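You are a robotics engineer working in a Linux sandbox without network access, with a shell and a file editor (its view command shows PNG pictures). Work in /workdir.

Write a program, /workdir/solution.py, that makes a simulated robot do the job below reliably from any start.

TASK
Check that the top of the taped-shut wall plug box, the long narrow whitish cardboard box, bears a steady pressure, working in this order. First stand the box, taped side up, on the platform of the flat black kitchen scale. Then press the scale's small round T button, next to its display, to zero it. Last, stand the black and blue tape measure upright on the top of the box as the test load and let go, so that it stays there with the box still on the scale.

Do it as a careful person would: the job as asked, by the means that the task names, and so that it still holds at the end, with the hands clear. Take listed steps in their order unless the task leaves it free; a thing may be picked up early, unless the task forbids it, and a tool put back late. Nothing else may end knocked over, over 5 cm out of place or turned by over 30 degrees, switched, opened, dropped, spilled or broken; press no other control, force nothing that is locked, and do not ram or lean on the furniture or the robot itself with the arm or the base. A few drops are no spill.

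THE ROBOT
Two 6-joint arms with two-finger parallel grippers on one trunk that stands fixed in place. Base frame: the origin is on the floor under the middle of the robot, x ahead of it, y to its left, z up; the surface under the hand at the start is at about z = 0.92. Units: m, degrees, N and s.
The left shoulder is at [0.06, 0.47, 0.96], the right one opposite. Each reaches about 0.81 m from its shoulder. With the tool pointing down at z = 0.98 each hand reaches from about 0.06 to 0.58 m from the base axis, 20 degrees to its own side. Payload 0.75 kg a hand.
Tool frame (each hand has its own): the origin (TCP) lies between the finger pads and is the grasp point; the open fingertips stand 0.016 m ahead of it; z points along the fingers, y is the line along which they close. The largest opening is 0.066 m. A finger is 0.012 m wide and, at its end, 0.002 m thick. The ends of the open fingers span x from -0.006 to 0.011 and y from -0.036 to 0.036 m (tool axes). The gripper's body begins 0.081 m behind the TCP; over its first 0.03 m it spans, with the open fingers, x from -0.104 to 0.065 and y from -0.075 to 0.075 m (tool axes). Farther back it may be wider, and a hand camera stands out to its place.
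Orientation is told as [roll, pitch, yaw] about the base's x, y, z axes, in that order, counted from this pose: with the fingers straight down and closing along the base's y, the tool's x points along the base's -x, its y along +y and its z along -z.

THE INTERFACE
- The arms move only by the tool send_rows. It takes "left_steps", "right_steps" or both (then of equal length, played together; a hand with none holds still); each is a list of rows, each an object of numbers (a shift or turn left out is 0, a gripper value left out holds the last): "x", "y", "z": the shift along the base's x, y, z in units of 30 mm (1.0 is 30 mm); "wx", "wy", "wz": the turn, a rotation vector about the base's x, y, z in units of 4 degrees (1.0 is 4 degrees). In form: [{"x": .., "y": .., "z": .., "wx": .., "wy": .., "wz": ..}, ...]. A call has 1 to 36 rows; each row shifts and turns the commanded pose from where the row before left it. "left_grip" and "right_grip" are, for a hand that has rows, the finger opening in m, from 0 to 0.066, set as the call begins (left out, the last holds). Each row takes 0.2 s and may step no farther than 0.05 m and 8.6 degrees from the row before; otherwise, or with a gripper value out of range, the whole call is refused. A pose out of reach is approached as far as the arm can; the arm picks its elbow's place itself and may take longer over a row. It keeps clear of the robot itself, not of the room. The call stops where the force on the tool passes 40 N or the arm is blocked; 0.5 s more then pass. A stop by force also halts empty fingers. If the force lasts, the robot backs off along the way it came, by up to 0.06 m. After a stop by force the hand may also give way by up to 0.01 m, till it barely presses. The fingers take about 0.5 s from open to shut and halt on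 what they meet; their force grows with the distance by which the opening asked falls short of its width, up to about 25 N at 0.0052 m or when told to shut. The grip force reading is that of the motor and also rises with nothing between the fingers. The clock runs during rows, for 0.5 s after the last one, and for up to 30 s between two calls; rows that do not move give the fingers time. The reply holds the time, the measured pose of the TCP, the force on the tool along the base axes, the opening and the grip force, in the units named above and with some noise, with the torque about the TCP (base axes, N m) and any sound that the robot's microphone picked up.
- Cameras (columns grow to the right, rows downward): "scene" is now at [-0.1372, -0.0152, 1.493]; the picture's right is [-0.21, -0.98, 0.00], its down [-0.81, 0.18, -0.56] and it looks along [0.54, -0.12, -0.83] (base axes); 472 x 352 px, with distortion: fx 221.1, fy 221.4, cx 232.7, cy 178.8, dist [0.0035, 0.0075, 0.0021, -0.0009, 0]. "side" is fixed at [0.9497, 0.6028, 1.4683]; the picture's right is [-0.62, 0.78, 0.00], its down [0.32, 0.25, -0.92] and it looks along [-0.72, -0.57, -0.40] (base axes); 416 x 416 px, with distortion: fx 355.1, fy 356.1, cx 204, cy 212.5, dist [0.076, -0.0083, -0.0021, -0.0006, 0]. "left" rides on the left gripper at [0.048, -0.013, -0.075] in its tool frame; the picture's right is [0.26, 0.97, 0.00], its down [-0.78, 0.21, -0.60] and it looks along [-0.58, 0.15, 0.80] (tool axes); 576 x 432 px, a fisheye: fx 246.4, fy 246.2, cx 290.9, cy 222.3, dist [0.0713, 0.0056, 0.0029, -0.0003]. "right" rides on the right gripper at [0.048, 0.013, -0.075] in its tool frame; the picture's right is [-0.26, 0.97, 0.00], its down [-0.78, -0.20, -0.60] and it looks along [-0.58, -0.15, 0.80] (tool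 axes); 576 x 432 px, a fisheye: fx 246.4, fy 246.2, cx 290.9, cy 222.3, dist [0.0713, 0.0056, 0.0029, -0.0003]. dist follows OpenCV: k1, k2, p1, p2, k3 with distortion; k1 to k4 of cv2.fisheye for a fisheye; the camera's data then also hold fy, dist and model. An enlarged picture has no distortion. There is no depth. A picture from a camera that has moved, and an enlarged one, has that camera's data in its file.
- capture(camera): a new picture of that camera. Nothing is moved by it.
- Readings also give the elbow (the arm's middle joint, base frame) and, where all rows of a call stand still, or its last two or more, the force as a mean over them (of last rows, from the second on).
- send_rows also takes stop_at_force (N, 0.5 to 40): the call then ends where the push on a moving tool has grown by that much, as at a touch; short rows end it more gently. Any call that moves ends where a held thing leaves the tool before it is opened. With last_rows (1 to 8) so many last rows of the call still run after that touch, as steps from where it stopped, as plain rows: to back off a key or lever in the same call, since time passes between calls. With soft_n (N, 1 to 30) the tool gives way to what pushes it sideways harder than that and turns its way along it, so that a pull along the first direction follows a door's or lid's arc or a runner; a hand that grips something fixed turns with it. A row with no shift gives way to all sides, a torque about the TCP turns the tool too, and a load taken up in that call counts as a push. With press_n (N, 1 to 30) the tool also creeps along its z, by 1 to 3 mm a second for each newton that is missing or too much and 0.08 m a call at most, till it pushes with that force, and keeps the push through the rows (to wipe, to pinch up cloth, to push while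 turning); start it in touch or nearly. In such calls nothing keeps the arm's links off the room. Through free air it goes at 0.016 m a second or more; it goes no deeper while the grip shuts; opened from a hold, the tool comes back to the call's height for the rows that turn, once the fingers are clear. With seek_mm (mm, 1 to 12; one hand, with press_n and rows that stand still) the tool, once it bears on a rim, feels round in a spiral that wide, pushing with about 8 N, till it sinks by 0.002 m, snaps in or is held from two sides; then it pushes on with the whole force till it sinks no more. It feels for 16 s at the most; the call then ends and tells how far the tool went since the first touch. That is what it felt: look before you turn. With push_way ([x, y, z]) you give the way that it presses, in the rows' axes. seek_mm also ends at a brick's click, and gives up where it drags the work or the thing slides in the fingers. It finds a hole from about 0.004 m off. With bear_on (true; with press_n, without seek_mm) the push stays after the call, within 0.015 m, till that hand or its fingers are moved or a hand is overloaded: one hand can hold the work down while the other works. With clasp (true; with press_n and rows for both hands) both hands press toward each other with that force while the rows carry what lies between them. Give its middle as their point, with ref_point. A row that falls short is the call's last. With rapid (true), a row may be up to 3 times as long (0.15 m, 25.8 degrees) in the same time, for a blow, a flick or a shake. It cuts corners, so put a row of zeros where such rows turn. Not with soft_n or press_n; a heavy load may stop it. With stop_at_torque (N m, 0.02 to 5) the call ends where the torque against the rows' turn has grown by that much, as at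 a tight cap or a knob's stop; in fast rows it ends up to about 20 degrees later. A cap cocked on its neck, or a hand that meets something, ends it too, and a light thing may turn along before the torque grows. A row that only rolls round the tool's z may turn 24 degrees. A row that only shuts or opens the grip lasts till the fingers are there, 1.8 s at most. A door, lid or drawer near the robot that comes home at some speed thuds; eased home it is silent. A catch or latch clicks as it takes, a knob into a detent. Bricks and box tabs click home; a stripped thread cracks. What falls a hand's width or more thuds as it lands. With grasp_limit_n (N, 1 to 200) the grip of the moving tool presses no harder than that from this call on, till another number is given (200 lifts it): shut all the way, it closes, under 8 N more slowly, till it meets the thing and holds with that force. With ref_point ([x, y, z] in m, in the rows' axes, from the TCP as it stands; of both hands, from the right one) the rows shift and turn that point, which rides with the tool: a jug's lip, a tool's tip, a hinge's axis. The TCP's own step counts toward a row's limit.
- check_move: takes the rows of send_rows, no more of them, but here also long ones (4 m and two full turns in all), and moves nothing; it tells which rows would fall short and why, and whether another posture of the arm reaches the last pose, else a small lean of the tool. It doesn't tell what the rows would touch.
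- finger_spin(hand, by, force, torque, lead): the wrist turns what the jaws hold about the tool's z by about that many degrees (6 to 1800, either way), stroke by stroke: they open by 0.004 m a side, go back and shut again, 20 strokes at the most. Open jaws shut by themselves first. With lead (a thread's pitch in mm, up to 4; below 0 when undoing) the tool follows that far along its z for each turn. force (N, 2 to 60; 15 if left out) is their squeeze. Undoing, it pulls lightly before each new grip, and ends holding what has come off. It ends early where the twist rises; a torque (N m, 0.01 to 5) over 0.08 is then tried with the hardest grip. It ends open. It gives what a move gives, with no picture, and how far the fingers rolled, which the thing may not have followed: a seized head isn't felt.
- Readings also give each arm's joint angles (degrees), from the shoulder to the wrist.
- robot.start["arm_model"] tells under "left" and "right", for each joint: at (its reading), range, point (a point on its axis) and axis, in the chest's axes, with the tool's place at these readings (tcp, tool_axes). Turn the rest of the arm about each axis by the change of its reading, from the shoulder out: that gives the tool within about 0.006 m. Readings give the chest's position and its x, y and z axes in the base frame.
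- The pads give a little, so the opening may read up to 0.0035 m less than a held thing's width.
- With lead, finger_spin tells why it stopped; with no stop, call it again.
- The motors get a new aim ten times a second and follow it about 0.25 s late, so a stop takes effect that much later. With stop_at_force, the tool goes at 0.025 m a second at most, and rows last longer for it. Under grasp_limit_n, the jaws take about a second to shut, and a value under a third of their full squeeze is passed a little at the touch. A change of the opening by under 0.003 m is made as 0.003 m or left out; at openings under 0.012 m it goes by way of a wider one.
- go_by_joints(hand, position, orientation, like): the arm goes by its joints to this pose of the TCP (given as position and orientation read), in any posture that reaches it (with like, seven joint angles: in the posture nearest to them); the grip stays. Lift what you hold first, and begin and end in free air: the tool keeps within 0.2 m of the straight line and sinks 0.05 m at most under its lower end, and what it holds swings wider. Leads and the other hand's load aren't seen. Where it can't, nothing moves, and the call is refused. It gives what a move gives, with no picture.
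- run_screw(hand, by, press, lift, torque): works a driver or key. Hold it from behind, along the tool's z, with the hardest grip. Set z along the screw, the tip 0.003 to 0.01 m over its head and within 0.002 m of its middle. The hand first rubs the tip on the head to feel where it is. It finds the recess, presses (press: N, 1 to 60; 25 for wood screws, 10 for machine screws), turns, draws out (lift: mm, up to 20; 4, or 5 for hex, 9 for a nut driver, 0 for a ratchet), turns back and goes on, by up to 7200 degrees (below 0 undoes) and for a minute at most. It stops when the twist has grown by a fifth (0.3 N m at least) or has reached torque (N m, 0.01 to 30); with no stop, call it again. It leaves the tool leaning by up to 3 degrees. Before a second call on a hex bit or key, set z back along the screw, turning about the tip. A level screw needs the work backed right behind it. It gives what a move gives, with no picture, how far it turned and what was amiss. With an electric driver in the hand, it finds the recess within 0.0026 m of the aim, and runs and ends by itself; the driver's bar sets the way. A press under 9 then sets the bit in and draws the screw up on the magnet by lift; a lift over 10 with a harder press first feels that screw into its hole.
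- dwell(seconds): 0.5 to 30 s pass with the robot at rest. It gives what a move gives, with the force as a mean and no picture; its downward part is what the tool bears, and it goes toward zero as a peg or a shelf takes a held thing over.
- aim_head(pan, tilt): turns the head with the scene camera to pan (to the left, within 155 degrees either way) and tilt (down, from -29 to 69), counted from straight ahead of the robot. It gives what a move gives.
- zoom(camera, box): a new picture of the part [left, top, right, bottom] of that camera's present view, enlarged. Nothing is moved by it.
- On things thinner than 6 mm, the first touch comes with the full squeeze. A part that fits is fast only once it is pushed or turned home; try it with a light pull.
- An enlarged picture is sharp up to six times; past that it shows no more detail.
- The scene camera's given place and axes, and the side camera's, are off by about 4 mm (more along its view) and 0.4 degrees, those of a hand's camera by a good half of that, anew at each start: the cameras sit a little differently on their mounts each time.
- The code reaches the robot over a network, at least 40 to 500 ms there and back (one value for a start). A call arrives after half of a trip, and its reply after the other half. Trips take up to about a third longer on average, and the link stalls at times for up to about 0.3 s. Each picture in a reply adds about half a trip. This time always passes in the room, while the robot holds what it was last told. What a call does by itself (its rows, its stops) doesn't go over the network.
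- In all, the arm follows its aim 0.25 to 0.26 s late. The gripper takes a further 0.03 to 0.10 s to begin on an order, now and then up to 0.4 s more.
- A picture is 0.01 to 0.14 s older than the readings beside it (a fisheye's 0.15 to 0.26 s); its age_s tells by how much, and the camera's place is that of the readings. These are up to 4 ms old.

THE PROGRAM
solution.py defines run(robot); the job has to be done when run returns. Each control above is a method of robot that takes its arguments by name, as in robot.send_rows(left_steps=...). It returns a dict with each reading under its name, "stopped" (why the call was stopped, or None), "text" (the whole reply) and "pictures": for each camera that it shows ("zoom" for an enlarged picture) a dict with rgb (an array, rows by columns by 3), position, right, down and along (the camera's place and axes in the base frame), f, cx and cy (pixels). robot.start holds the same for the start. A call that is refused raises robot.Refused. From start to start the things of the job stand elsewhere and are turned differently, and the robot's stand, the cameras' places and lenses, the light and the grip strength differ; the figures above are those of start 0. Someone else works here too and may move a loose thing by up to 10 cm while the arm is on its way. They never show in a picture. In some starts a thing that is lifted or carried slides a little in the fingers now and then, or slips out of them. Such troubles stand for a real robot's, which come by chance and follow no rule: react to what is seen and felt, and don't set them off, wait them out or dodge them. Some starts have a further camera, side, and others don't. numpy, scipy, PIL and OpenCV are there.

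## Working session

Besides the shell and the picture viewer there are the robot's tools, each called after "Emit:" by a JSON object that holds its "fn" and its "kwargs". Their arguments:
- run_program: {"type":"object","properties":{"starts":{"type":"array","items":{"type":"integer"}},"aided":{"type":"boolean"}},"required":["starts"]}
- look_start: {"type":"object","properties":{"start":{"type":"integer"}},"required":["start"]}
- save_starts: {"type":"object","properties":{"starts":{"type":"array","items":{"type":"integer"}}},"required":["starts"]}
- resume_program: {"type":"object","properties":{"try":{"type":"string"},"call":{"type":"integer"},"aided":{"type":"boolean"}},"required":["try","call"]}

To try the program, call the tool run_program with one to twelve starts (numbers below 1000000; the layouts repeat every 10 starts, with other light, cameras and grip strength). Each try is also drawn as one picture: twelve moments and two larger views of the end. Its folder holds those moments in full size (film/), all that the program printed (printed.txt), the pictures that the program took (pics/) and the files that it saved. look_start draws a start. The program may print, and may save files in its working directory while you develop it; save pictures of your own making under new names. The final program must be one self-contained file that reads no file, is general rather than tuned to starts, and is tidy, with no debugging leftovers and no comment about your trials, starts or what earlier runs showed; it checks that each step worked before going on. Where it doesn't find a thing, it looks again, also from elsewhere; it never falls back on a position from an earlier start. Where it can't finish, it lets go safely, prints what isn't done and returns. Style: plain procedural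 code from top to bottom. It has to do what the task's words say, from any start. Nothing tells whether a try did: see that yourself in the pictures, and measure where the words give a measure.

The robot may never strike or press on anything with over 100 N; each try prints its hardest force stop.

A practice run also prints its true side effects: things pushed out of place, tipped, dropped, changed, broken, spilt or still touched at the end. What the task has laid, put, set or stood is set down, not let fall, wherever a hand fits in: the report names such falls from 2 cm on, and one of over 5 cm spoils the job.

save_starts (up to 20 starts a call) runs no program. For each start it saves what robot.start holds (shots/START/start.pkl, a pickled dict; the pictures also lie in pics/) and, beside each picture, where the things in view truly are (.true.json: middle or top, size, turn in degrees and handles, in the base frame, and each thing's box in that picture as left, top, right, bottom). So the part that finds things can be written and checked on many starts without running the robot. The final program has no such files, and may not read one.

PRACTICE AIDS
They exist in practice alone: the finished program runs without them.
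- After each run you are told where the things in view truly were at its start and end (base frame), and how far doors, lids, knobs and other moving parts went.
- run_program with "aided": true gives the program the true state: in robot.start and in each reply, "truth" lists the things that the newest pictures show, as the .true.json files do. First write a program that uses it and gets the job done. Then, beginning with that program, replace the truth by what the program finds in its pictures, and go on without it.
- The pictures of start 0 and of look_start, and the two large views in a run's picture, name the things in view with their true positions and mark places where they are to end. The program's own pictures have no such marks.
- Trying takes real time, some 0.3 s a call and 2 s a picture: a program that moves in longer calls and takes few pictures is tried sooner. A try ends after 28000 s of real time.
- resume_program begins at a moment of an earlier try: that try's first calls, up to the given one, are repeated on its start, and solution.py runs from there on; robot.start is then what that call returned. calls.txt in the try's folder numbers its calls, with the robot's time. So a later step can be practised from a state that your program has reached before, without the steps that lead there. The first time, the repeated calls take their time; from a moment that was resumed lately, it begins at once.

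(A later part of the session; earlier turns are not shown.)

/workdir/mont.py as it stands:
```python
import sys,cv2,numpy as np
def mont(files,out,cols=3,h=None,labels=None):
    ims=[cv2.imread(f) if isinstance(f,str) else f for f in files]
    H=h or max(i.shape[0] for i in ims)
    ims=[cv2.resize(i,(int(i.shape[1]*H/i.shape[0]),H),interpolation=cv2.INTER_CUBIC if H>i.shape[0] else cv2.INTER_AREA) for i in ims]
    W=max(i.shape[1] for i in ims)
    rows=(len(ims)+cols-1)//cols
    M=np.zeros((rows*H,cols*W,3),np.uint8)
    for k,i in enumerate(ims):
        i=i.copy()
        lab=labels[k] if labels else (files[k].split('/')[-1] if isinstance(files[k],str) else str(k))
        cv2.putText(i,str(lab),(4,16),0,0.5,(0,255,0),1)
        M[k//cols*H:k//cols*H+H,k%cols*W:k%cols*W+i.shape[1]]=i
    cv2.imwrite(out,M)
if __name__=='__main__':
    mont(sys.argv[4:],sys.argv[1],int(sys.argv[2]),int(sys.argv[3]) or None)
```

View /workdir/v/a.png

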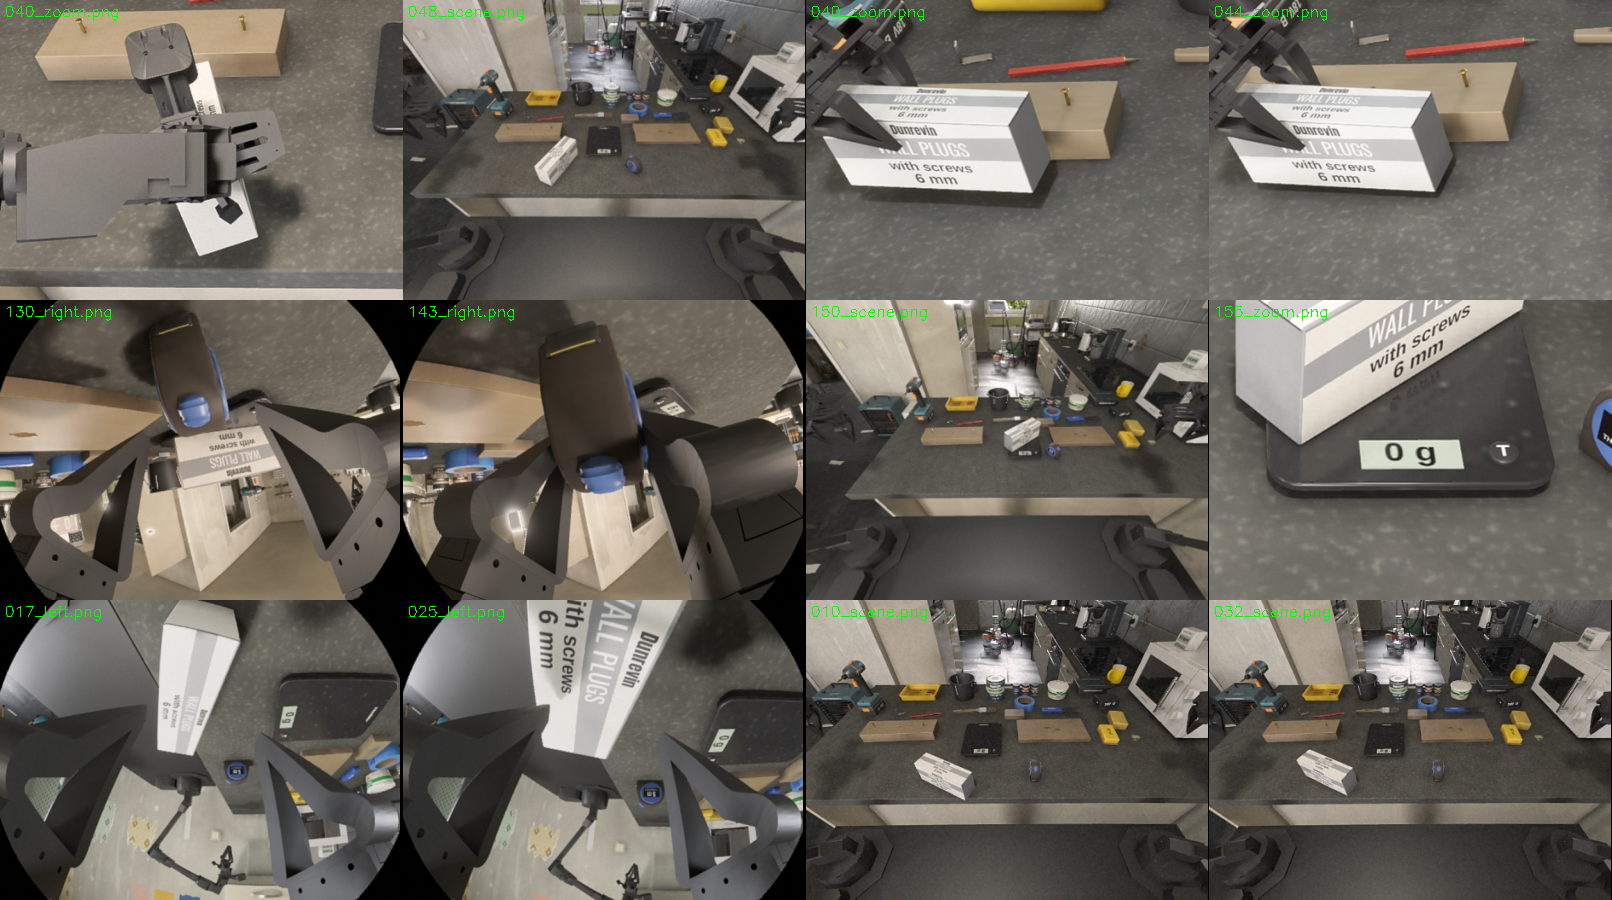

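View /workdir/v/b.png

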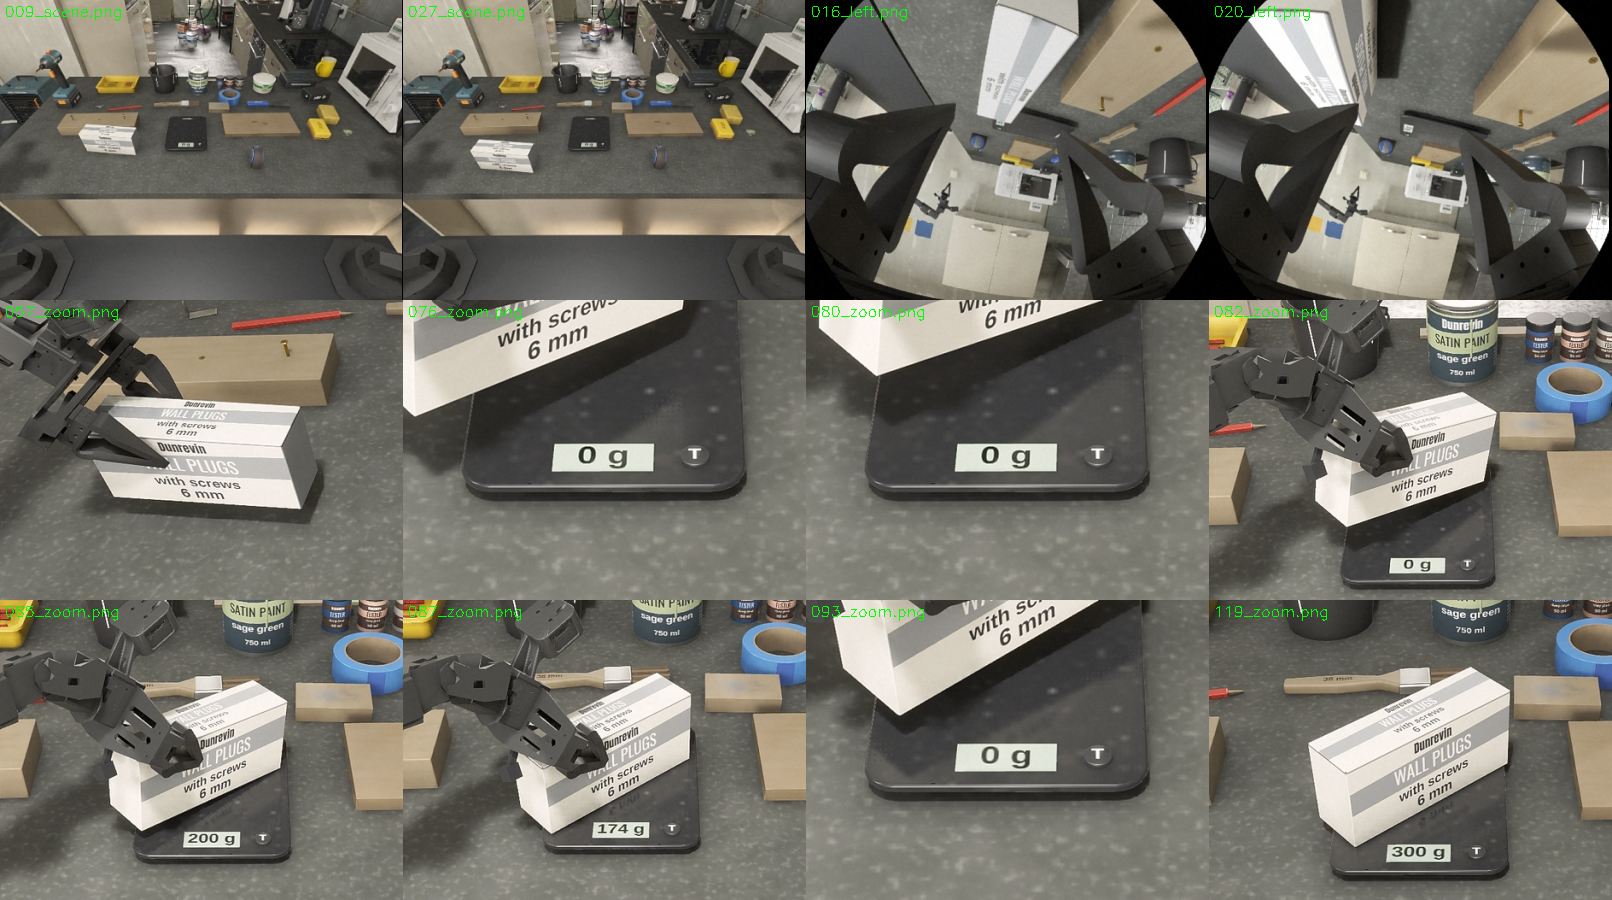

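Emit:
{"fn": "run_program", "kwargs": {"starts": [730,731,732,733,734,735,736,737,738,739,743,747]}}

```text
start 730: the program ran to its end; ended at 230 s after 150 calls; force stops 0; side effects: none; picture: runs/022_start730/film.png
truly, at the start (base frame, m): wall plug box middle [0.335, 0.104, 0.965], turned 167.0 degrees; kitchen scale pan top [0.548, -0.1, 0.938], turned -90.0 degrees; kitchen scale tare button middle [0.444, -0.155, 0.939], slid to -0.0 (shut 0.0, open 0.002); tape measure middle [0.3, -0.288, 0.953], turned 4.0 degrees; kitchen scale middle [0.53, -0.1, 0.929], turned -90.0 degrees; right batten screw middle [0.584, 0.17, 0.975], slid to 0.0 (shut 0.0, open 0.022); screw batten middle [0.58, 0.28, 0.942], turned -88.0 degrees; dented board middle [0.59, -0.42, 0.929], turned -89.0 degrees
truly, at the end (base frame, m): wall plug box middle [0.541, -0.092, 0.983], turned 130.0 degrees; kitchen scale pan top [0.548, -0.1, 0.938], turned -90.0 degrees; kitchen scale tare button middle [0.444, -0.155, 0.939], slid to -0.0 (shut 0.0, open 0.002); tape measure middle [0.544, -0.092, 1.061], turned 42.0 degrees; left batten screw middle [0.576, 0.39, 0.975], slid to 0.0 (shut 0.0, open 0.022); sanding block middle [0.55, -0.67, 0.936], turned -5.0 degrees; dented board middle [0.59, -0.42, 0.929], turned -89.0 degrees
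truly, parts that move: kitchen scale tare button slides from 0 (shut) to 2 (open) mm: -0 at the start, -0 to 2 on the way, -0 at the end; right batten screw slides from 0 (shut) to 22 (open) mm: 0 at the start, 0 to 0 on the way, 0 at the end; driver bit turns from 0 (shut) to 360 (open) degrees: 0 at the start, 0 to 0 on the way, 0 at the end; left batten screw slides from 0 (shut) to 22 (open) mm: 0 at the start, 0 to 0 on the way, 0 at the end; middle batten screw slides from 0 (shut) to 22 (open) mm: 22 at the start, 22 to 22 on the way, 22 at the end
Done: the tape measure stands on the box on the zeroed scale.

start 731: the program ran to its end; ended at 262 s after 162 calls; force stops 0; side effects: none; picture: runs/022_start731/film.png
truly, at the start (base frame, m): wall plug box middle [0.379, 0.318, 0.965], turned -15.0 degrees; kitchen scale pan top [0.548, 0.0, 0.938], turned -90.0 degrees; kitchen scale tare button middle [0.444, -0.055, 0.939], slid to -0.0 (shut 0.0, open 0.002); tape measure middle [0.419, -0.259, 0.953], turned 104.0 degrees; right batten screw middle [0.584, 0.27, 0.975], slid to 0.0 (shut 0.0, open 0.022); sanding block middle [0.55, -0.57, 0.936], turned -5.0 degrees; kitchen scale middle [0.53, 0.0, 0.929], turned -90.0 degrees; middle batten screw middle [0.58, 0.38, 0.953], slid to 0.022 (shut 0.0, open 0.022); dented board middle [0.59, -0.32, 0.929], turned -89.0 degrees; screw batten middle [0.58, 0.38, 0.942], turned -88.0 degrees
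truly, at the end (base frame, m): wall plug box middle [0.539, 0.009, 0.983], turned -49.0 degrees; kitchen scale pan top [0.548, 0.0, 0.938], turned -90.0 degrees; kitchen scale tare button middle [0.444, -0.055, 0.939], slid to -0.0 (shut 0.0, open 0.002); tape measure middle [0.537, 0.009, 1.061], turned 50.0 degrees; sanding block middle [0.55, -0.57, 0.936], turned -5.0 degrees; middle batten screw middle [0.58, 0.38, 0.953], slid to 0.022 (shut 0.0, open 0.022); screw batten middle [0.58, 0.38, 0.942], turned -88.0 degrees; microwave power dial middle [0.577, -0.84, 1.114], turned to 180.0 degrees (shut 0.0, open 180.0)
truly, parts that move: kitchen scale tare button slides from 0 (shut) to 2 (open) mm: -0 at the start, -0 to 2 on the way, -0 at the end; right batten screw slides from 0 (shut) to 22 (open) mm: 0 at the start, 0 to 0 on the way, 0 at the end; middle batten screw slides from 0 (shut) to 22 (open) mm: 22 at the start, 22 to 22 on the way, 22 at the end; microwave power dial turns from 0 (shut) to 180 (open) degrees: 180 at the start, 180 to 180 on the way, 180 at the end; left batten screw slides from 0 (shut) to 22 (open) mm: 0 at the start, 0 to 0 on the way, 0 at the end; driver bit turns from 0 (shut) to 360 (open) degrees: 0 at the start, 0 to 0 on the way, 0 at the end; cordless screwdriver trigger slides from 0 (shut) to 8 (open) mm: -0 at the start, -0 to -0 on the way, -0 at the end
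Done: the tape measure stands on the box on the zeroed scale.

start 732: the program ran to its end; ended at 245 s after 151 calls; force stops 0; side effects: none; picture: runs/022_start732/film.png
truly, at the start (base frame, m): wall plug box middle [0.324, 0.254, 0.965], turned 26.0 degrees; kitchen scale pan top [0.548, 0.0, 0.938], turned -90.0 degrees; kitchen scale tare button middle [0.444, -0.055, 0.939], slid to -0.0 (shut 0.0, open 0.002); tape measure middle [0.352, -0.126, 0.953], turned 39.0 degrees; right batten screw middle [0.584, 0.27, 0.975], slid to 0.0 (shut 0.0, open 0.022); kitchen scale middle [0.53, 0.0, 0.929], turned -90.0 degrees; screw batten middle [0.58, 0.38, 0.942], turned -88.0 degrees
truly, at the end (base frame, m): wall plug box middle [0.537, 0.005, 0.983], turned -52.0 degrees; kitchen scale pan top [0.548, 0.0, 0.938], turned -90.0 degrees; kitchen scale tare button middle [0.444, -0.055, 0.939], slid to -0.0 (shut 0.0, open 0.002); tape measure middle [0.533, 0.004, 1.061], turned 39.0 degrees; sanding block middle [0.55, -0.57, 0.936], turned -5.0 degrees; screw batten middle [0.58, 0.38, 0.942], turned -88.0 degrees; microwave power dial middle [0.576, -0.841, 1.114], turned to 180.0 degrees (shut 0.0, open 180.0)
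truly, parts that move: kitchen scale tare button slides from 0 (shut) to 2 (open) mm: -0 at the start, -0 to 2 on the way, -0 at the end; right batten screw slides from 0 (shut) to 22 (open) mm: 0 at the start, 0 to 0 on the way, 0 at the end; left batten screw slides from 0 (shut) to 22 (open) mm: 0 at the start, 0 to 0 on the way, 0 at the end; middle batten screw slides from 0 (shut) to 22 (open) mm: 22 at the start, 22 to 22 on the way, 22 at the end; microwave power dial turns from 0 (shut) to 180 (open) degrees: 180 at the start, 180 to 180 on the way, 180 at the end
Done: the tape measure stands on the box on the zeroed scale.

start 733: the program ran to its end; ended at 248 s after 151 calls; force stops 0; side effects: none; picture: runs/022_start733/film.png
truly, at the start (base frame, m): wall plug box middle [0.449, 0.148, 0.965], turned -6.0 degrees; kitchen scale pan top [0.548, 0.0, 0.938], turned -90.0 degrees; kitchen scale tare button middle [0.444, -0.055, 0.939], slid to -0.0 (shut 0.0, open 0.002); tape measure middle [0.325, -0.235, 0.953], turned -38.0 degrees; kitchen scale middle [0.53, 0.0, 0.929], turned -90.0 degrees
truly, at the end (base frame, m): wall plug box middle [0.538, 0.007, 0.983], turned -51.0 degrees; kitchen scale pan top [0.548, 0.0, 0.938], turned -90.0 degrees; kitchen scale tare button middle [0.444, -0.055, 0.939], slid to -0.0 (shut 0.0, open 0.002); tape measure middle [0.538, 0.005, 1.061], turned 40.0 degrees; left batten screw middle [0.576, 0.49, 0.975], slid to 0.0 (shut 0.0, open 0.022); sanding block middle [0.55, -0.57, 0.936], turned -5.0 degrees; screw batten middle [0.58, 0.38, 0.942], turned -88.0 degrees; microwave power dial middle [0.576, -0.841, 1.114], turned to 180.0 degrees (shut 0.0, open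 180.0)
truly, parts that move: kitchen scale tare button slides from 0 (shut) to 2 (open) mm: -0 at the start, -0 to 2 on the way, -0 at the end; microwave power dial turns from 0 (shut) to 180 (open) degrees: 180 at the start, 180 to 180 on the way, 180 at the end; middle batten screw slides from 0 (shut) to 22 (open) mm: 22 at the start, 22 to 22 on the way, 22 at the end; left batten screw slides from 0 (shut) to 22 (open) mm: 0 at the start, 0 to 0 on the way, 0 at the end; right batten screw slides from 0 (shut) to 22 (open) mm: 0 at the start, 0 to 0 on the way, 0 at the end
Done: the tape measure stands on the box on the zeroed scale.

start 734: the program ran to its end; ended at 508 s after 300 calls; force stops 0; side effects: none; picture: runs/022_start734/film.png
truly, at the start (base frame, m): wall plug box middle [0.301, 0.195, 0.965], turned -56.0 degrees; kitchen scale pan top [0.548, 0.0, 0.938], turned -90.0 degrees; kitchen scale tare button middle [0.444, -0.055, 0.939], slid to -0.0 (shut 0.0, open 0.002); tape measure middle [0.307, -0.214, 0.953], turned 178.0 degrees; kitchen scale middle [0.53, 0.0, 0.929], turned -90.0 degrees; right batten screw middle [0.584, 0.27, 0.975], slid to 0.0 (shut 0.0, open 0.022); screw batten middle [0.58, 0.38, 0.942], turned -88.0 degrees
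truly, at the end (base frame, m): wall plug box middle [0.535, 0.006, 0.983], turned -51.0 degrees; kitchen scale pan top [0.548, 0.0, 0.938], turned -90.0 degrees; kitchen scale tare button middle [0.444, -0.055, 0.939], slid to -0.0 (shut 0.0, open 0.002); tape measure middle [0.541, 0.01, 1.061], turned -139.0 degrees; sanding block middle [0.55, -0.57, 0.936], turned -5.0 degrees; left batten screw middle [0.576, 0.49, 0.975], slid to 0.0 (shut 0.0, open 0.022); screw batten middle [0.58, 0.38, 0.942], turned -88.0 degrees; microwave power dial middle [0.577, -0.84, 1.114], turned to 180.0 degrees (shut 0.0, open 180.0)
truly, parts that move: kitchen scale tare button slides from 0 (shut) to 2 (open) mm: -0 at the start, -0 to 2 on the way, -0 at the end; right batten screw slides from 0 (shut) to 22 (open) mm: 0 at the start, 0 to 0 on the way, 0 at the end; left batten screw slides from 0 (shut) to 22 (open) mm: 0 at the start, 0 to 0 on the way, 0 at the end; microwave power dial turns from 0 (shut) to 180 (open) degrees: 180 at the start, 180 to 180 on the way, 180 at the end; middle batten screw slides from 0 (shut) to 22 (open) mm: 22 at the start, 22 to 22 on the way, 22 at the end
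Done: the tape measure stands on the box on the zeroed scale.

start 735: the program ran to its end; ended at 387 s after 213 calls; force stops 0; side effects: none; picture: runs/022_start735/film.png
truly, at the start (base frame, m): wall plug box middle [0.295, 0.211, 0.965], turned -118.0 degrees; kitchen scale pan top [0.548, 0.1, 0.938], turned -90.0 degrees; kitchen scale tare button middle [0.444, 0.045, 0.939], slid to -0.0 (shut 0.0, open 0.002); tape measure middle [0.332, -0.11, 0.953], turned 178.0 degrees; sanding block middle [0.55, -0.47, 0.936], turned -5.0 degrees; kitchen scale middle [0.53, 0.1, 0.929], turned -90.0 degrees; decorator sponge middle [0.65, -0.55, 0.94]; dented board middle [0.59, -0.22, 0.929], turned -89.0 degrees
truly, at the end (base frame, m): wall plug box middle [0.532, 0.103, 0.983], turned -52.0 degrees; kitchen scale pan top [0.548, 0.1, 0.938], turned -90.0 degrees; kitchen scale tare button middle [0.444, 0.045, 0.939], slid to -0.0 (shut 0.0, open 0.002); tape measure middle [0.53, 0.102, 1.061], turned 121.0 degrees; sanding block middle [0.55, -0.47, 0.936], turned -5.0 degrees; microwave power dial middle [0.577, -0.74, 1.114], turned to 180.0 degrees (shut 0.0, open 180.0); screw batten middle [0.58, 0.48, 0.942], turned -88.0 degrees; microwave timer dial middle [0.577, -0.74, 1.017], turned to -0.0 degrees (shut 0.0, open 300.0)
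truly, parts that move: kitchen scale tare button slides from 0 (shut) to 2 (open) mm: -0 at the start, -0 to 2 on the way, -0 at the end; microwave power dial turns from 0 (shut) to 180 (open) degrees: 180 at the start, 180 to 180 on the way, 180 at the end; microwave timer dial turns from 0 (shut) to 300 (open) degrees: -0 at the start, -0 to -0 on the way, -0 at the end; right batten screw slides from 0 (shut) to 22 (open) mm: 0 at the start, 0 to 0 on the way, 0 at the end; middle batten screw slides from 0 (shut) to 22 (open) mm: 22 at the start, 22 to 22 on the way, 22 at the end; left batten screw slides from 0 (shut) to 22 (open) mm: 0 at the start, 0 to 0 on the way, 0 at the end
Done: the tape measure stands on the box on the zeroed scale.

start 736: the program ran to its end; ended at 334 s after 203 calls; force stops 0; side effects: none; picture: runs/022_start736/film.png
truly, at the start (base frame, m): wall plug box middle [0.496, 0.339, 0.965], turned -96.0 degrees; kitchen scale pan top [0.598, 0.05, 0.938], turned -90.0 degrees; kitchen scale tare button middle [0.494, -0.005, 0.939], slid to -0.0 (shut 0.0, open 0.002); tape measure middle [0.415, -0.211, 0.953], turned -7.0 degrees; sanding block middle [0.6, -0.52, 0.936], turned -5.0 degrees; kitchen scale middle [0.58, 0.05, 0.929], turned -90.0 degrees; right batten screw middle [0.634, 0.32, 0.975], slid to 0.0 (shut 0.0, open 0.022)
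truly, at the end (base frame, m): wall plug box middle [0.587, 0.058, 0.983], turned -48.0 degrees; kitchen scale pan top [0.598, 0.05, 0.938], turned -90.0 degrees; kitchen scale tare button middle [0.494, -0.005, 0.939], slid to -0.0 (shut 0.0, open 0.002); tape measure middle [0.588, 0.061, 1.061], turned -39.0 degrees; sanding block middle [0.6, -0.52, 0.936], turned -5.0 degrees; screw batten middle [0.63, 0.43, 0.942], turned -88.0 degrees
truly, parts that move: kitchen scale tare button slides from 0 (shut) to 2 (open) mm: -0 at the start, -0 to 2 on the way, -0 at the end; right batten screw slides from 0 (shut) to 22 (open) mm: 0 at the start, 0 to 0 on the way, 0 at the end; left batten screw slides from 0 (shut) to 22 (open) mm: 0 at the start, 0 to 0 on the way, 0 at the end; middle batten screw slides from 0 (shut) to 22 (open) mm: 22 at the start, 22 to 22 on the way, 22 at the end; driver bit turns from 0 (shut) to 360 (open) degrees: 0 at the start, 0 to 0 on the way, 0 at the end; cordless screwdriver trigger slides from 0 (shut) to 8 (open) mm: -0 at the start, -0 to -0 on the way, -0 at the end; driver direction switch turns from -10 (shut) to 10 (open) degrees: -10 at the start, -10 to -10 on the way, -10 at the end; microwave power dial turns from 0 (shut) to 180 (open) degrees: 180 at the start, 180 to 180 on the way, 180 at the end
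Done: the tape measure stands on the box on the zeroed scale.

start 737: the program ran to its end; ended at 231 s after 151 calls; force stops 0; side effects: none; picture: runs/022_start737/film.png
truly, at the start (base frame, m): wall plug box middle [0.333, 0.248, 0.965], turned 109.0 degrees; kitchen scale pan top [0.548, 0.0, 0.938], turned -90.0 degrees; kitchen scale tare button middle [0.444, -0.055, 0.939], slid to -0.0 (shut 0.0, open 0.002); tape measure middle [0.434, -0.291, 0.953], turned -55.0 degrees; sanding block middle [0.55, -0.57, 0.936], turned -5.0 degrees; kitchen scale middle [0.53, 0.0, 0.929], turned -90.0 degrees; dented board middle [0.59, -0.32, 0.929], turned -89.0 degrees; right batten screw middle [0.584, 0.27, 0.975], slid to 0.0 (shut 0.0, open 0.022)
truly, at the end (base frame, m): wall plug box middle [0.541, 0.006, 0.983], turned 129.0 degrees; kitchen scale pan top [0.548, 0.0, 0.938], turned -90.0 degrees; kitchen scale tare button middle [0.444, -0.055, 0.939], slid to -0.0 (shut 0.0, open 0.002); tape measure middle [0.54, 0.003, 1.061], turned 39.0 degrees; sanding block middle [0.55, -0.57, 0.936], turned -5.0 degrees; middle batten screw middle [0.58, 0.38, 0.953], slid to 0.022 (shut 0.0, open 0.022); screw batten middle [0.58, 0.38, 0.942], turned -88.0 degrees; dented board middle [0.59, -0.32, 0.929], turned -89.0 degrees; microwave power dial middle [0.577, -0.84, 1.114], turned to 180.0 degrees (shut 0.0, open 180.0)
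truly, parts that move: kitchen scale tare button slides from 0 (shut) to 2 (open) mm: -0 at the start, -0 to 2 on the way, -0 at the end; right batten screw slides from 0 (shut) to 22 (open) mm: 0 at the start, 0 to 0 on the way, 0 at the end; microwave power dial turns from 0 (shut) to 180 (open) degrees: 180 at the start, 180 to 180 on the way, 180 at the end; middle batten screw slides from 0 (shut) to 22 (open) mm: 22 at the start, 22 to 22 on the way, 22 at the end; left batten screw slides from 0 (shut) to 22 (open) mm: 0 at the start, 0 to 0 on the way, 0 at the end
Done: the tape measure stands on the box on the zeroed scale.

start 738: the program ran to its end; ended at 255 s after 149 calls; force stops 0; side effects: none; picture: runs/022_start738/film.png
truly, at the start (base frame, m): wall plug box middle [0.377, 0.143, 0.965], turned -178.0 degrees; kitchen scale pan top [0.548, -0.1, 0.938], turned -90.0 degrees; kitchen scale tare button middle [0.444, -0.155, 0.939], slid to -0.0 (shut 0.0, open 0.002); tape measure middle [0.439, -0.293, 0.953], turned -122.0 degrees; kitchen scale middle [0.53, -0.1, 0.929], turned -90.0 degrees; right batten screw middle [0.584, 0.17, 0.975], slid to 0.0 (shut 0.0, open 0.022); middle batten screw middle [0.58, 0.28, 0.953], slid to 0.022 (shut 0.0, open 0.022); screw batten middle [0.58, 0.28, 0.942], turned -88.0 degrees
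truly, at the end (base frame, m): wall plug box middle [0.54, -0.093, 0.983], turned 129.0 degrees; kitchen scale pan top [0.548, -0.1, 0.938], turned -90.0 degrees; kitchen scale tare button middle [0.444, -0.155, 0.939], slid to -0.0 (shut 0.0, open 0.002); tape measure middle [0.54, -0.092, 1.061], turned -140.0 degrees; left batten screw middle [0.576, 0.39, 0.975], slid to 0.0 (shut 0.0, open 0.022); sanding block middle [0.55, -0.67, 0.936], turned -5.0 degrees; dented board middle [0.59, -0.42, 0.929], turned -89.0 degrees; driver bit middle [0.715, 0.51, 1.134], turned to 0.0 degrees (shut 0.0, open 360.0)
truly, parts that move: kitchen scale tare button slides from 0 (shut) to 2 (open) mm: -0 at the start, -0 to 2 on the way, -0 at the end; right batten screw slides from 0 (shut) to 22 (open) mm: 0 at the start, 0 to 0 on the way, 0 at the end; middle batten screw slides from 0 (shut) to 22 (open) mm: 22 at the start, 22 to 22 on the way, 22 at the end; driver bit turns from 0 (shut) to 360 (open) degrees: 0 at the start, 0 to 0 on the way, 0 at the end; left batten screw slides from 0 (shut) to 22 (open) mm: 0 at the start, 0 to 0 on the way, 0 at the end
Done: the tape measure stands on the box on the zeroed scale.

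start 739: the program ran to its end; ended at 243 s after 157 calls; force stops 0; side effects: none; picture: runs/022_start739/film.png
truly, at the start (base frame, m): wall plug box middle [0.303, 0.226, 0.965], turned -109.0 degrees; kitchen scale pan top [0.548, 0.0, 0.938], turned -90.0 degrees; kitchen scale tare button middle [0.444, -0.055, 0.939], slid to -0.0 (shut 0.0, open 0.002); tape measure middle [0.358, -0.282, 0.953], turned -40.0 degrees; kitchen scale middle [0.53, 0.0, 0.929], turned -90.0 degrees; right batten screw middle [0.584, 0.27, 0.975], slid to 0.0 (shut 0.0, open 0.022)
truly, at the end (base frame, m): wall plug box middle [0.54, 0.005, 0.983], turned -50.0 degrees; kitchen scale pan top [0.548, 0.0, 0.938], turned -90.0 degrees; kitchen scale tare button middle [0.444, -0.055, 0.939], slid to -0.0 (shut 0.0, open 0.002); tape measure middle [0.538, 0.001, 1.061], turned 39.0 degrees; sanding block middle [0.55, -0.57, 0.936], turned -5.0 degrees; middle batten screw middle [0.58, 0.38, 0.953], slid to 0.022 (shut 0.0, open 0.022); screw batten middle [0.58, 0.38, 0.942], turned -88.0 degrees; microwave power dial middle [0.577, -0.84, 1.114], turned to 180.0 degrees (shut 0.0, open 180.0)
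truly, parts that move: kitchen scale tare button slides from 0 (shut) to 2 (open) mm: -0 at the start, -0 to 2 on the way, -0 at the end; right batten screw slides from 0 (shut) to 22 (open) mm: 0 at the start, 0 to 0 on the way, 0 at the end; middle batten screw slides from 0 (shut) to 22 (open) mm: 22 at the start, 22 to 22 on the way, 22 at the end; microwave power dial turns from 0 (shut) to 180 (open) degrees: 180 at the start, 180 to 180 on the way, 180 at the end; left batten screw slides from 0 (shut) to 22 (open) mm: 0 at the start, 0 to 0 on the way, 0 at the end
Done: the tape measure stands on the box on the zeroed scale.

start 743: the program ran to its end; ended at 223 s after 146 calls; force stops 0; side effects: none; picture: runs/022_start743/film.png
truly, at the start (base frame, m): wall plug box middle [0.449, 0.148, 0.965], turned -5.0 degrees; kitchen scale pan top [0.548, 0.0, 0.938], turned -90.0 degrees; kitchen scale tare button middle [0.444, -0.055, 0.939], slid to -0.0 (shut 0.0, open 0.002); tape measure middle [0.325, -0.235, 0.953], turned -38.0 degrees; kitchen scale middle [0.53, 0.0, 0.929], turned -90.0 degrees
truly, at the end (base frame, m): wall plug box middle [0.543, 0.007, 0.983], turned -51.0 degrees; kitchen scale pan top [0.548, 0.0, 0.938], turned -90.0 degrees; kitchen scale tare button middle [0.444, -0.055, 0.939], slid to -0.0 (shut 0.0, open 0.002); tape measure middle [0.542, 0.007, 1.061], turned 40.0 degrees; left batten screw middle [0.576, 0.49, 0.975], slid to 0.0 (shut 0.0, open 0.022); sanding block middle [0.55, -0.57, 0.936], turned -5.0 degrees; screw batten middle [0.58, 0.38, 0.942], turned -88.0 degrees; microwave power dial middle [0.577, -0.84, 1.114], turned to 180.0 degrees (shut 0.0, open 180.0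)
truly, parts that move: kitchen scale tare button slides from 0 (shut) to 2 (open) mm: -0 at the start, -0 to 2 on the way, -0 at the end; middle batten screw slides from 0 (shut) to 22 (open) mm: 22 at the start, 22 to 22 on the way, 22 at the end; left batten screw slides from 0 (shut) to 22 (open) mm: 0 at the start, 0 to 0 on the way, 0 at the end; right batten screw slides from 0 (shut) to 22 (open) mm: 0 at the start, 0 to 0 on the way, 0 at the end; microwave power dial turns from 0 (shut) to 180 (open) degrees: 180 at the start, 180 to 180 on the way, 180 at the end
Done: the tape measure stands on the box on the zeroed scale.

start 747: the program ran to its end; ended at 239 s after 150 calls; force stops 0; side effects: none; picture: runs/022_start747/film.png
truly, at the start (base frame, m): wall plug box middle [0.333, 0.248, 0.965], turned 109.0 degrees; kitchen scale pan top [0.548, 0.0, 0.938], turned -90.0 degrees; kitchen scale tare button middle [0.444, -0.055, 0.939], slid to -0.0 (shut 0.0, open 0.002); tape measure middle [0.434, -0.291, 0.953], turned -55.0 degrees; right batten screw middle [0.584, 0.27, 0.975], slid to 0.0 (shut 0.0, open 0.022); kitchen scale middle [0.53, 0.0, 0.929], turned -90.0 degrees; screw batten middle [0.58, 0.38, 0.942], turned -88.0 degrees; dented board middle [0.59, -0.32, 0.929], turned -89.0 degrees
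truly, at the end (base frame, m): wall plug box middle [0.54, 0.007, 0.983], turned 129.0 degrees; kitchen scale pan top [0.548, 0.0, 0.938], turned -90.0 degrees; kitchen scale tare button middle [0.444, -0.055, 0.939], slid to -0.0 (shut 0.0, open 0.002); tape measure middle [0.541, 0.003, 1.061], turned 38.0 degrees; sanding block middle [0.55, -0.57, 0.936], turned -5.0 degrees; middle batten screw middle [0.58, 0.38, 0.953], slid to 0.022 (shut 0.0, open 0.022); screw batten middle [0.58, 0.38, 0.942], turned -88.0 degrees; microwave power dial middle [0.577, -0.84, 1.114], turned to 180.0 degrees (shut 0.0, open 180.0); dented board middle [0.59, -0.32, 0.929], turned -89.0 degrees
truly, parts that move: kitchen scale tare button slides from 0 (shut) to 2 (open) mm: -0 at the start, -0 to 2 on the way, -0 at the end; right batten screw slides from 0 (shut) to 22 (open) mm: 0 at the start, 0 to 0 on the way, 0 at the end; microwave power dial turns from 0 (shut) to 180 (open) degrees: 180 at the start, 180 to 180 on the way, 180 at the end; middle batten screw slides from 0 (shut) to 22 (open) mm: 22 at the start, 22 to 22 on the way, 22 at the end; left batten screw slides from 0 (shut) to 22 (open) mm: 0 at the start, 0 to 0 on the way, 0 at the end
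Done: the tape measure stands on the box on the zeroed scale.
```

```bash
cd /workdir && md5sum solution.py && grep -nE '#|"""|print\(|open\(|import ' solution.py | cut -c1-170
```

```text
134c11ee8f4771074d843ea878cdbf8a  solution.py
1:"""Stand the box on the scale, zero the scale, then stand the tape measure on the box.
5:"""
6:from itertools import product
8:import cv2
9:import numpy as np
10:from scipy import ndimage
11:from scipy.optimize import least_squares
12:from scipy.spatial.transform import Rotation
14:# Poses and arm motion
49:    """The arm's six angles for a pose of the tool, and how far the wrist then is from the shoulder."""
76:    """In how many steps of this size one pose gets to the other."""
87:    """Send the hand through the poses; false if it was stopped. state[hand] keeps the commanded pose."""
115:    """The poses along which the joints turn evenly from start to end."""
123:    """Shift the command by what the measured pose lacks of the goal."""
159:# Fitting edges to a picture
187:    """Brightness on a log scale, in which wood and other warm colours count less."""
195:    """Points along the segments, and the direction at each."""
207:    """The pose moved by x: a shift in the base frame, then a turn about its own origin."""
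217:    """Where the edge points show, and the unit normals to their left."""
234:    """Cross-entropy search for the offset that scores best, from coarse to fine."""
259:    """Least-squares fit of the edges to the nearest steps in brightness, and the share that found one."""
274:# The box and the fingers in a picture
288:    """How far a pose may be off, in metres and degrees."""
293:    """The outline of the box as seen from the eye, each edge with the box on its left."""
306:    """The pose near the given one whose edges best match the picture, and the share of them found."""
321:def without_print(layer, size):
326:    """The box's pose and the share of its outline found; in_front is the hull of what may hide it."""
336:    layer = without_print(whiteness(pic), 7)
341:    """The edges and screw holes of both open fingers, in the tool's frame."""
351:    """The picture with its camera's place told in the frame of the pose."""
357:    """Where the open fingers show in a picture told in the tool's frame, and the share of their edges found."""
370:# The tape measure in a picture
373:    """How much each pixel has of the tape measure's royal blue; greener blues count as none."""
412:    """The blue that the tape measure shows in this pose, painted from back to front."""
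427:    """The blue around the pose, which of it lies in the picture, and the window's corner and scale."""
437:    """The pose shifted across the view to where its blue pattern matches best."""
448:    """The pose near one of the starts that best explains the blue in the picture, and how well it does."""
477:# The scale in a picture
494:    """The display's frame and the letter T on the button, in the frame of the scale's top."""
502:    """The display's frame and the rim of the scale's top."""
509:    return fit_edges(pic, without_print(whiteness(pic), 5), pose, scale_edges, spread, (6, 5, 4, 3, 2, 2, 1.5, 1))
517:    """'zero' or 'load' as the display shows, or None where it can't be read."""
520:    paper = without_print(grey, 15)
534:# Where on the bench the things may be
549:    """The indices of the highest values whose places lie apart."""
558:    layer = without_print(whiteness(pic), 3)
578:    slope, poses, value = slopes(without_print(layer, 3), 1.2), [], []
597:# Looking
610:    """A picture from the hand, its camera placed as the fingers in it show."""
663:    """Search the bench from several head poses; gives the first pose that a close-up bears out, or None."""
676:    """The pose or its half turn, whichever points the way of the other."""
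681:    """Where the thing is in the frame of this hand's readings, or None."""
692:# Planning a move
704:    """How near the pose is to the arm's limits; over 1 is out of bounds."""
715:    """The least distance from the points to a thing."""
720:    """The tool's pose behind and above its place on the thing."""
726:    """The hand, hold and route that take the thing to one of the landings with the least strain, or None.
729:    the point from which it is brought in."""
751:    """Across the platform, so that the display and the button stay free."""
764:    """A plan to the support's middle, or a little short of it, if need be by way of a free spot on the bench."""
776:# The job
797:    """Open the fingers, draw them clear and take the arm out of the view."""
804:    """Home in on the thing with the hand's camera and grip it; gives the hold as it came out, or None."""
831:    """Where the scene camera sees the box in the fingers, about which it may have swung down, or None."""
847:    """The hold as the hand's camera sees it now, for the tape measure may have slid down in the fingers."""
856:    """Look at the held box; if it hangs, rock it level on its low edge and lift it again. True if it hung."""
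880:    """Bring the held thing to the pose; false if it doesn't get there in the fingers.
882:    The bias is how far the hand's readings lie from the scene camera's view, the sag how low the box's end hangs."""
900:    """Correct the aim by where the hand's camera sees the box past the tape measure; false if the box has gone."""
911:    """Lower in small steps till the scale shows a load or the hand sinks no more."""
924:    """Take the box or the tape measure along the planned route and stand it down.
926:    It is put back, to be taken anew, if once lifted it doesn't sit in the fingers as gripped, or if the way fails."""
959:    """Home in on the T button, press it with the shut fingertips and let go; false if it wasn't reached."""
989:    """Look afresh each round and do the first step that is still open; gives why it can't finish, or None."""
1046:        print(f"Not done: {', '.join(STEPS[state['done']:])}; {problem}.")
1048:        print("Done: the tape measure stands on the box on the zeroed scale.")
```

```bash
cd /workdir && python3 - <<'E'
for s in (730,731,732,733,734,735,736,737,738,739,743,747):
    L=[l.split() for l in open(f'runs/022_start{s}/calls.txt')]
    k={'send_rows':'m','zoom':'z','capture':'c','dwell':'d','aim_head':'H','go_by_joints':'J'}
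    print(s,len(L),''.join(k.get(l[3],'?') for l in L))
E
ls runs/022_start734/pics | grep png | tr '\n' ' ' | sed 's/.png//g'
```

```text
730 150 mmHczzczczzmmdcmdcmdcmmmmmmmmmzmmzmzmzmmmzzmzzmzzmzzmzzmzzmzzmzmzmmmmzczczzmmdcmdcmmdcmdcmdcmmmmmmzczczzmmdcmdcmdcmmmmmmmmmdcmdcdcmmdcmmzmmmmmmmzczczz
731 162 mmHczzczczzmmdcmdcmmmzczzczzmmdcmdcmdcmmmmmmmmmzmmzzmzzmzzmzzmzzmzzmmzzmzmzmzmmmmzczczzmmdcmdcmmdcmdcmdcmmmmmmzczczzmmdcmdcmdcmmmmmmmmmdcmdcdcmmdcmzmzmzmmmmzczczz
732 151 mmHczzczczzmmdcmdcmdcmdcmmmmmmmmmzmmmzzmmzzmzzmzzmzzmzzmmzzmzmzmzmmmmzczczzmmdcmdcmmdcmdcmdcmmmmmmzczczzmmdcmdcmdcmmmmmmmmmdcmmdcdcmmdcmmzmmmmmmmzczczz
733 151 mmHczzczczzmmdcmdcmdcmdcmmmmmmmmmzmmzzmmzzmzzmzzmzzmzzmmzzmzmzmzmzmmmmzczczzmmdcmdcmmdcmdcmdcmmmmmmzczczzmmdcmdcmdcmmmmmmmmmdcmmdcdcmmdcmzmmmmmmmzczczz
734 300 mmHczzczczzmmdcmdcmmmzczzczzmmdcmdcmdcmmmmmmmmmzmzmmmmmmmmmmmmmmmmmzczzczzmmdcmdcmdcmdcmdcmmmmmmmmmzmmzmzmzmzmmmzzmmzzmzzmzzmzzmzzmmzzmzmzmzmzmzmmmmzczczzmmdcmdcmmdcmdcmdcmmmmmmzczczzmmdcmdcmdcmmmmmmmmmdcmmmmmmmmzczczzzmmdcmdcmdcmmmmmmmmmdcmmmmzczczzzmmdcmdcmdcmmmmmmmmmdcmmdcdcmmdcmzmzmzmzmmmmzczczz
735 213 mmHczzczczzmmdcmdcmdcmdcmmmmmmmmmzmmzzmmzzmzzmzzmzmzmzmmmzzmmzzmzzmzmzmzmzmzmzmzmmmmzczczzmmdcmdcmmdcmdcmdcmmmmmmzczczzmmdcmdcmdcmmmmmmmmmdcmmdcmdcmmmmmmmmmmmzczczzmmdcmdcmdcmmmmmmmmmdcmmdcdcmmdcmzmzmzmzmmmmzczczz
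736 203 mmHczzczczzmmdcmdcmdcmmmmmmmmmzmmzmzmzmzmzmmmzzmzzmzzmzzmzzmzzmmzzmzmmmmzczczzmmdcmdcmmdcmdcmdcmmmmmmzczczzmmdcmdcmdcmmmmmmmmmdcmmdcmdcmmmmmmmmmmmmzczczzmmdcmdcmdcmmmmmmmmmdcmmdcdcmmdcmmzmzmzmzmmmmzczczz
737 151 mmHczzczczzmmdcmdcmdcmdcmmmmmmmmmzmmzzmmzzmzzmzzmzzmzzmzzmzmzmzmzmmmmzczczzmmdcmdcmmdcmdcmdcmmmmmmzczczzmmdcmdcmdcmmmmmmmmmdcmmdcdcmdcmmzmzmzmmmmzczczz
738 149 mmHczzczczzmmdcmdcmdcmdcmmmmmmmmmzmzzmmzzmzzmzzmzzmzzmmzzmzmzmmmmzczczzmmdcmdcmmdcmdcmdcmmmmmmzczczzmmdcmdcmdcmmmmmmmmmdcmmdcdcmmdcmzmzmzmzmmmmzczczz
739 157 mmHczzczczzmmdcmdcmdcmdcmmmmmmmmmzmmzzmmzzmmzzmzzmzzmzzmzzmzmzmzmzmzmmmmzczczzmmdcmdcmmdcmdcmdcmmmmmmzczczzmmdcmdcmdcmdcmmmmmmmmmdcmmdcdcmmdcmmzmmmmmmmzczczz
743 146 mmHczzczczzmmdcmdcmdcmdcmmmmmmmmmzmmzzmmzzmzzmzzmzzmzzmmzzmzmzmmmmzczczzmmdcmdcmmdcmdcmdcmmmmmmzczczzmmdcmdcmdcmmmmmmmmmdcmmdcdcmmdcmzmzmmmmzczczz
747 150 mmHczzczczzmmdcmdcmdcmdcmmmmmmmmmzmmzzmmzzmzzmzzmzzmzzmmzzmzmzmzmmmmzczczzmmdcmdcmmdcmdcmdcmmmmmmzczczzmmdcmdcmdcmmmmmmmmmdcmmdcdcmdcmmzmzmzmmmmzczczz
000_left 000_right 000_scene 000_side 005_scene 006_zoom 007_zoom 008_scene 009_zoom 010_scene 011_zoom 012_zoom 017_left 021_left 027_zoom 028_scene 029_zoom 030_zoom 031_scene 032_zoom 033_zoom 038_left 042_left 046_left 058_zoom 061_zoom 083_zoom 084_scene 085_zoom 086_zoom 087_scene 088_zoom 089_zoom 094_left 098_left 101_left 105_left 108_left 120_zoom 123_zoom 126_zoom 128_zoom 131_zoom 135_zoom 136_zoom 140_zoom 141_zoom 143_zoom 144_zoom 146_zoom 147_zoom 150_zoom 151_zoom 153_zoom 154_zoom 158_zoom 159_zoom 161_zoom 163_zoom 165_zoom 167_zoom 169_zoom 175_zoom 176_scene 177_zoom 178_scene 179_zoom 180_zoom 185_right 188_right 193_right 196_right 199_right 207_zoom 208_scene 209_zoom 210_scene 211_zoom 212_zoom 216_right 220_right 223_right 235_right 245_zoom 246_scene 247_zoom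 248_scene 249_zoom 250_zoom 251_zoom 255_right 259_right 262_right 273_right 279_zoom 280_scene 281_zoom 282_scene 283_zoom 284_zoom 285_zoom 289_right 292_right 296_right 307_right 312_right 314_right 318_right 320_zoom 322_zoom 324_zoom 326_zoom 332_zoom 333_scene 334_zoom 335_scene 336_zoom 337_zoom 
```

View /workdir/runs/022_start734/film.png

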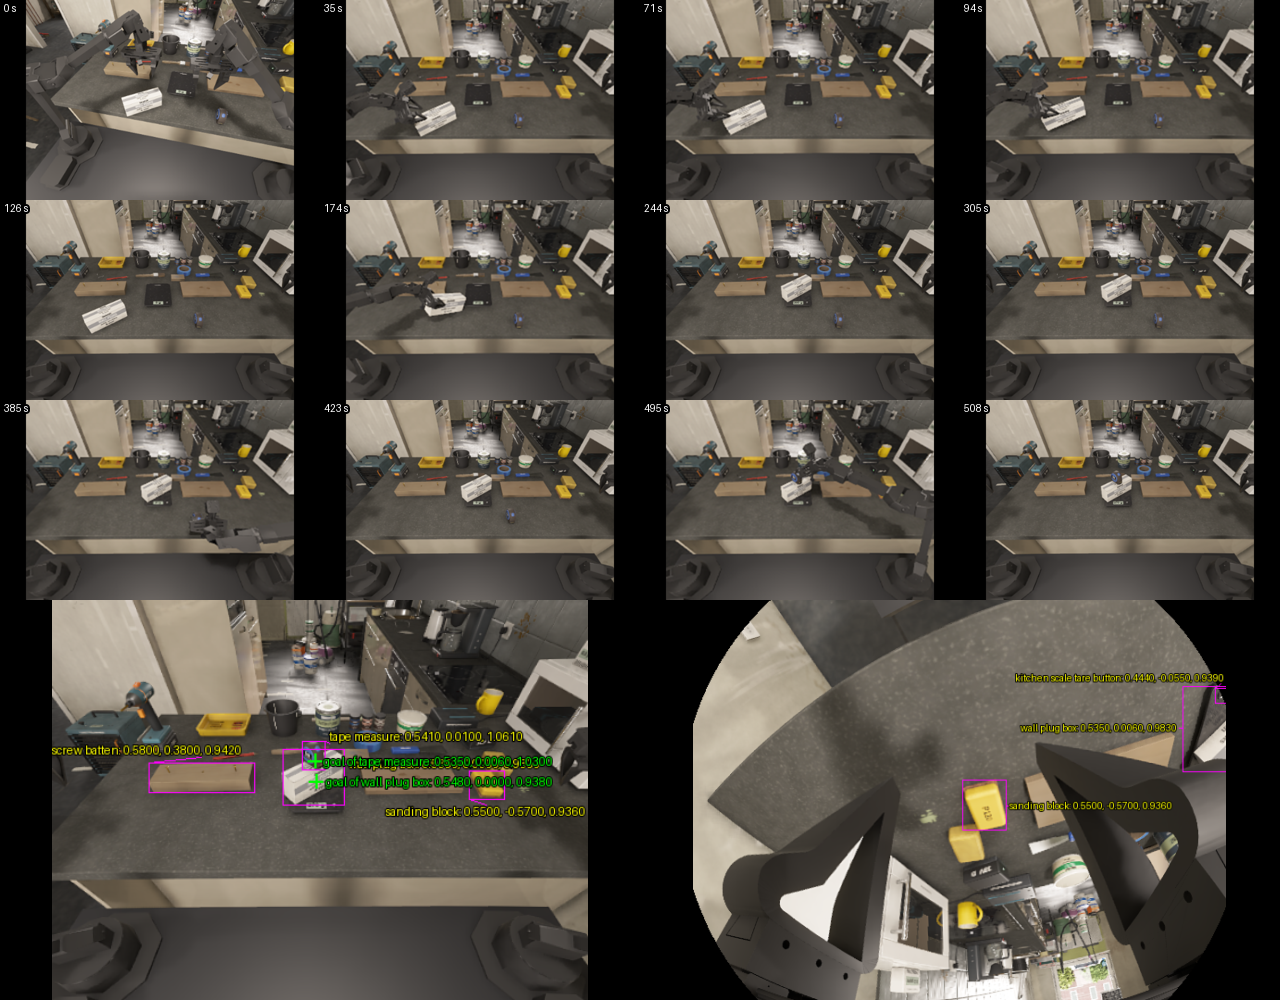

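```bash
cd /workdir && P=runs/022_start734/pics && python3 mont.py v/a.png 4 280 $P/017_left.png $P/021_left.png $P/058_zoom.png $P/061_zoom.png $P/120_zoom.png $P/123_zoom.png $P/235_right.png $P/246_scene.png $P/273_right.png $P/280_scene.png $P/307_right.png $P/336_zoom.png && python3 - <<'E'
import glob
from mont import mont
fs=[];ls=[]
for d in sorted(glob.glob('runs/021_*')+glob.glob('runs/022_*')):
    fs.append(sorted(glob.glob(d+'/pics/*_zoom.png'))[-1]); ls.append(d[-3:])
mont(fs,'v/b.png',6,180,ls)
E
```

```text
(no output)
```

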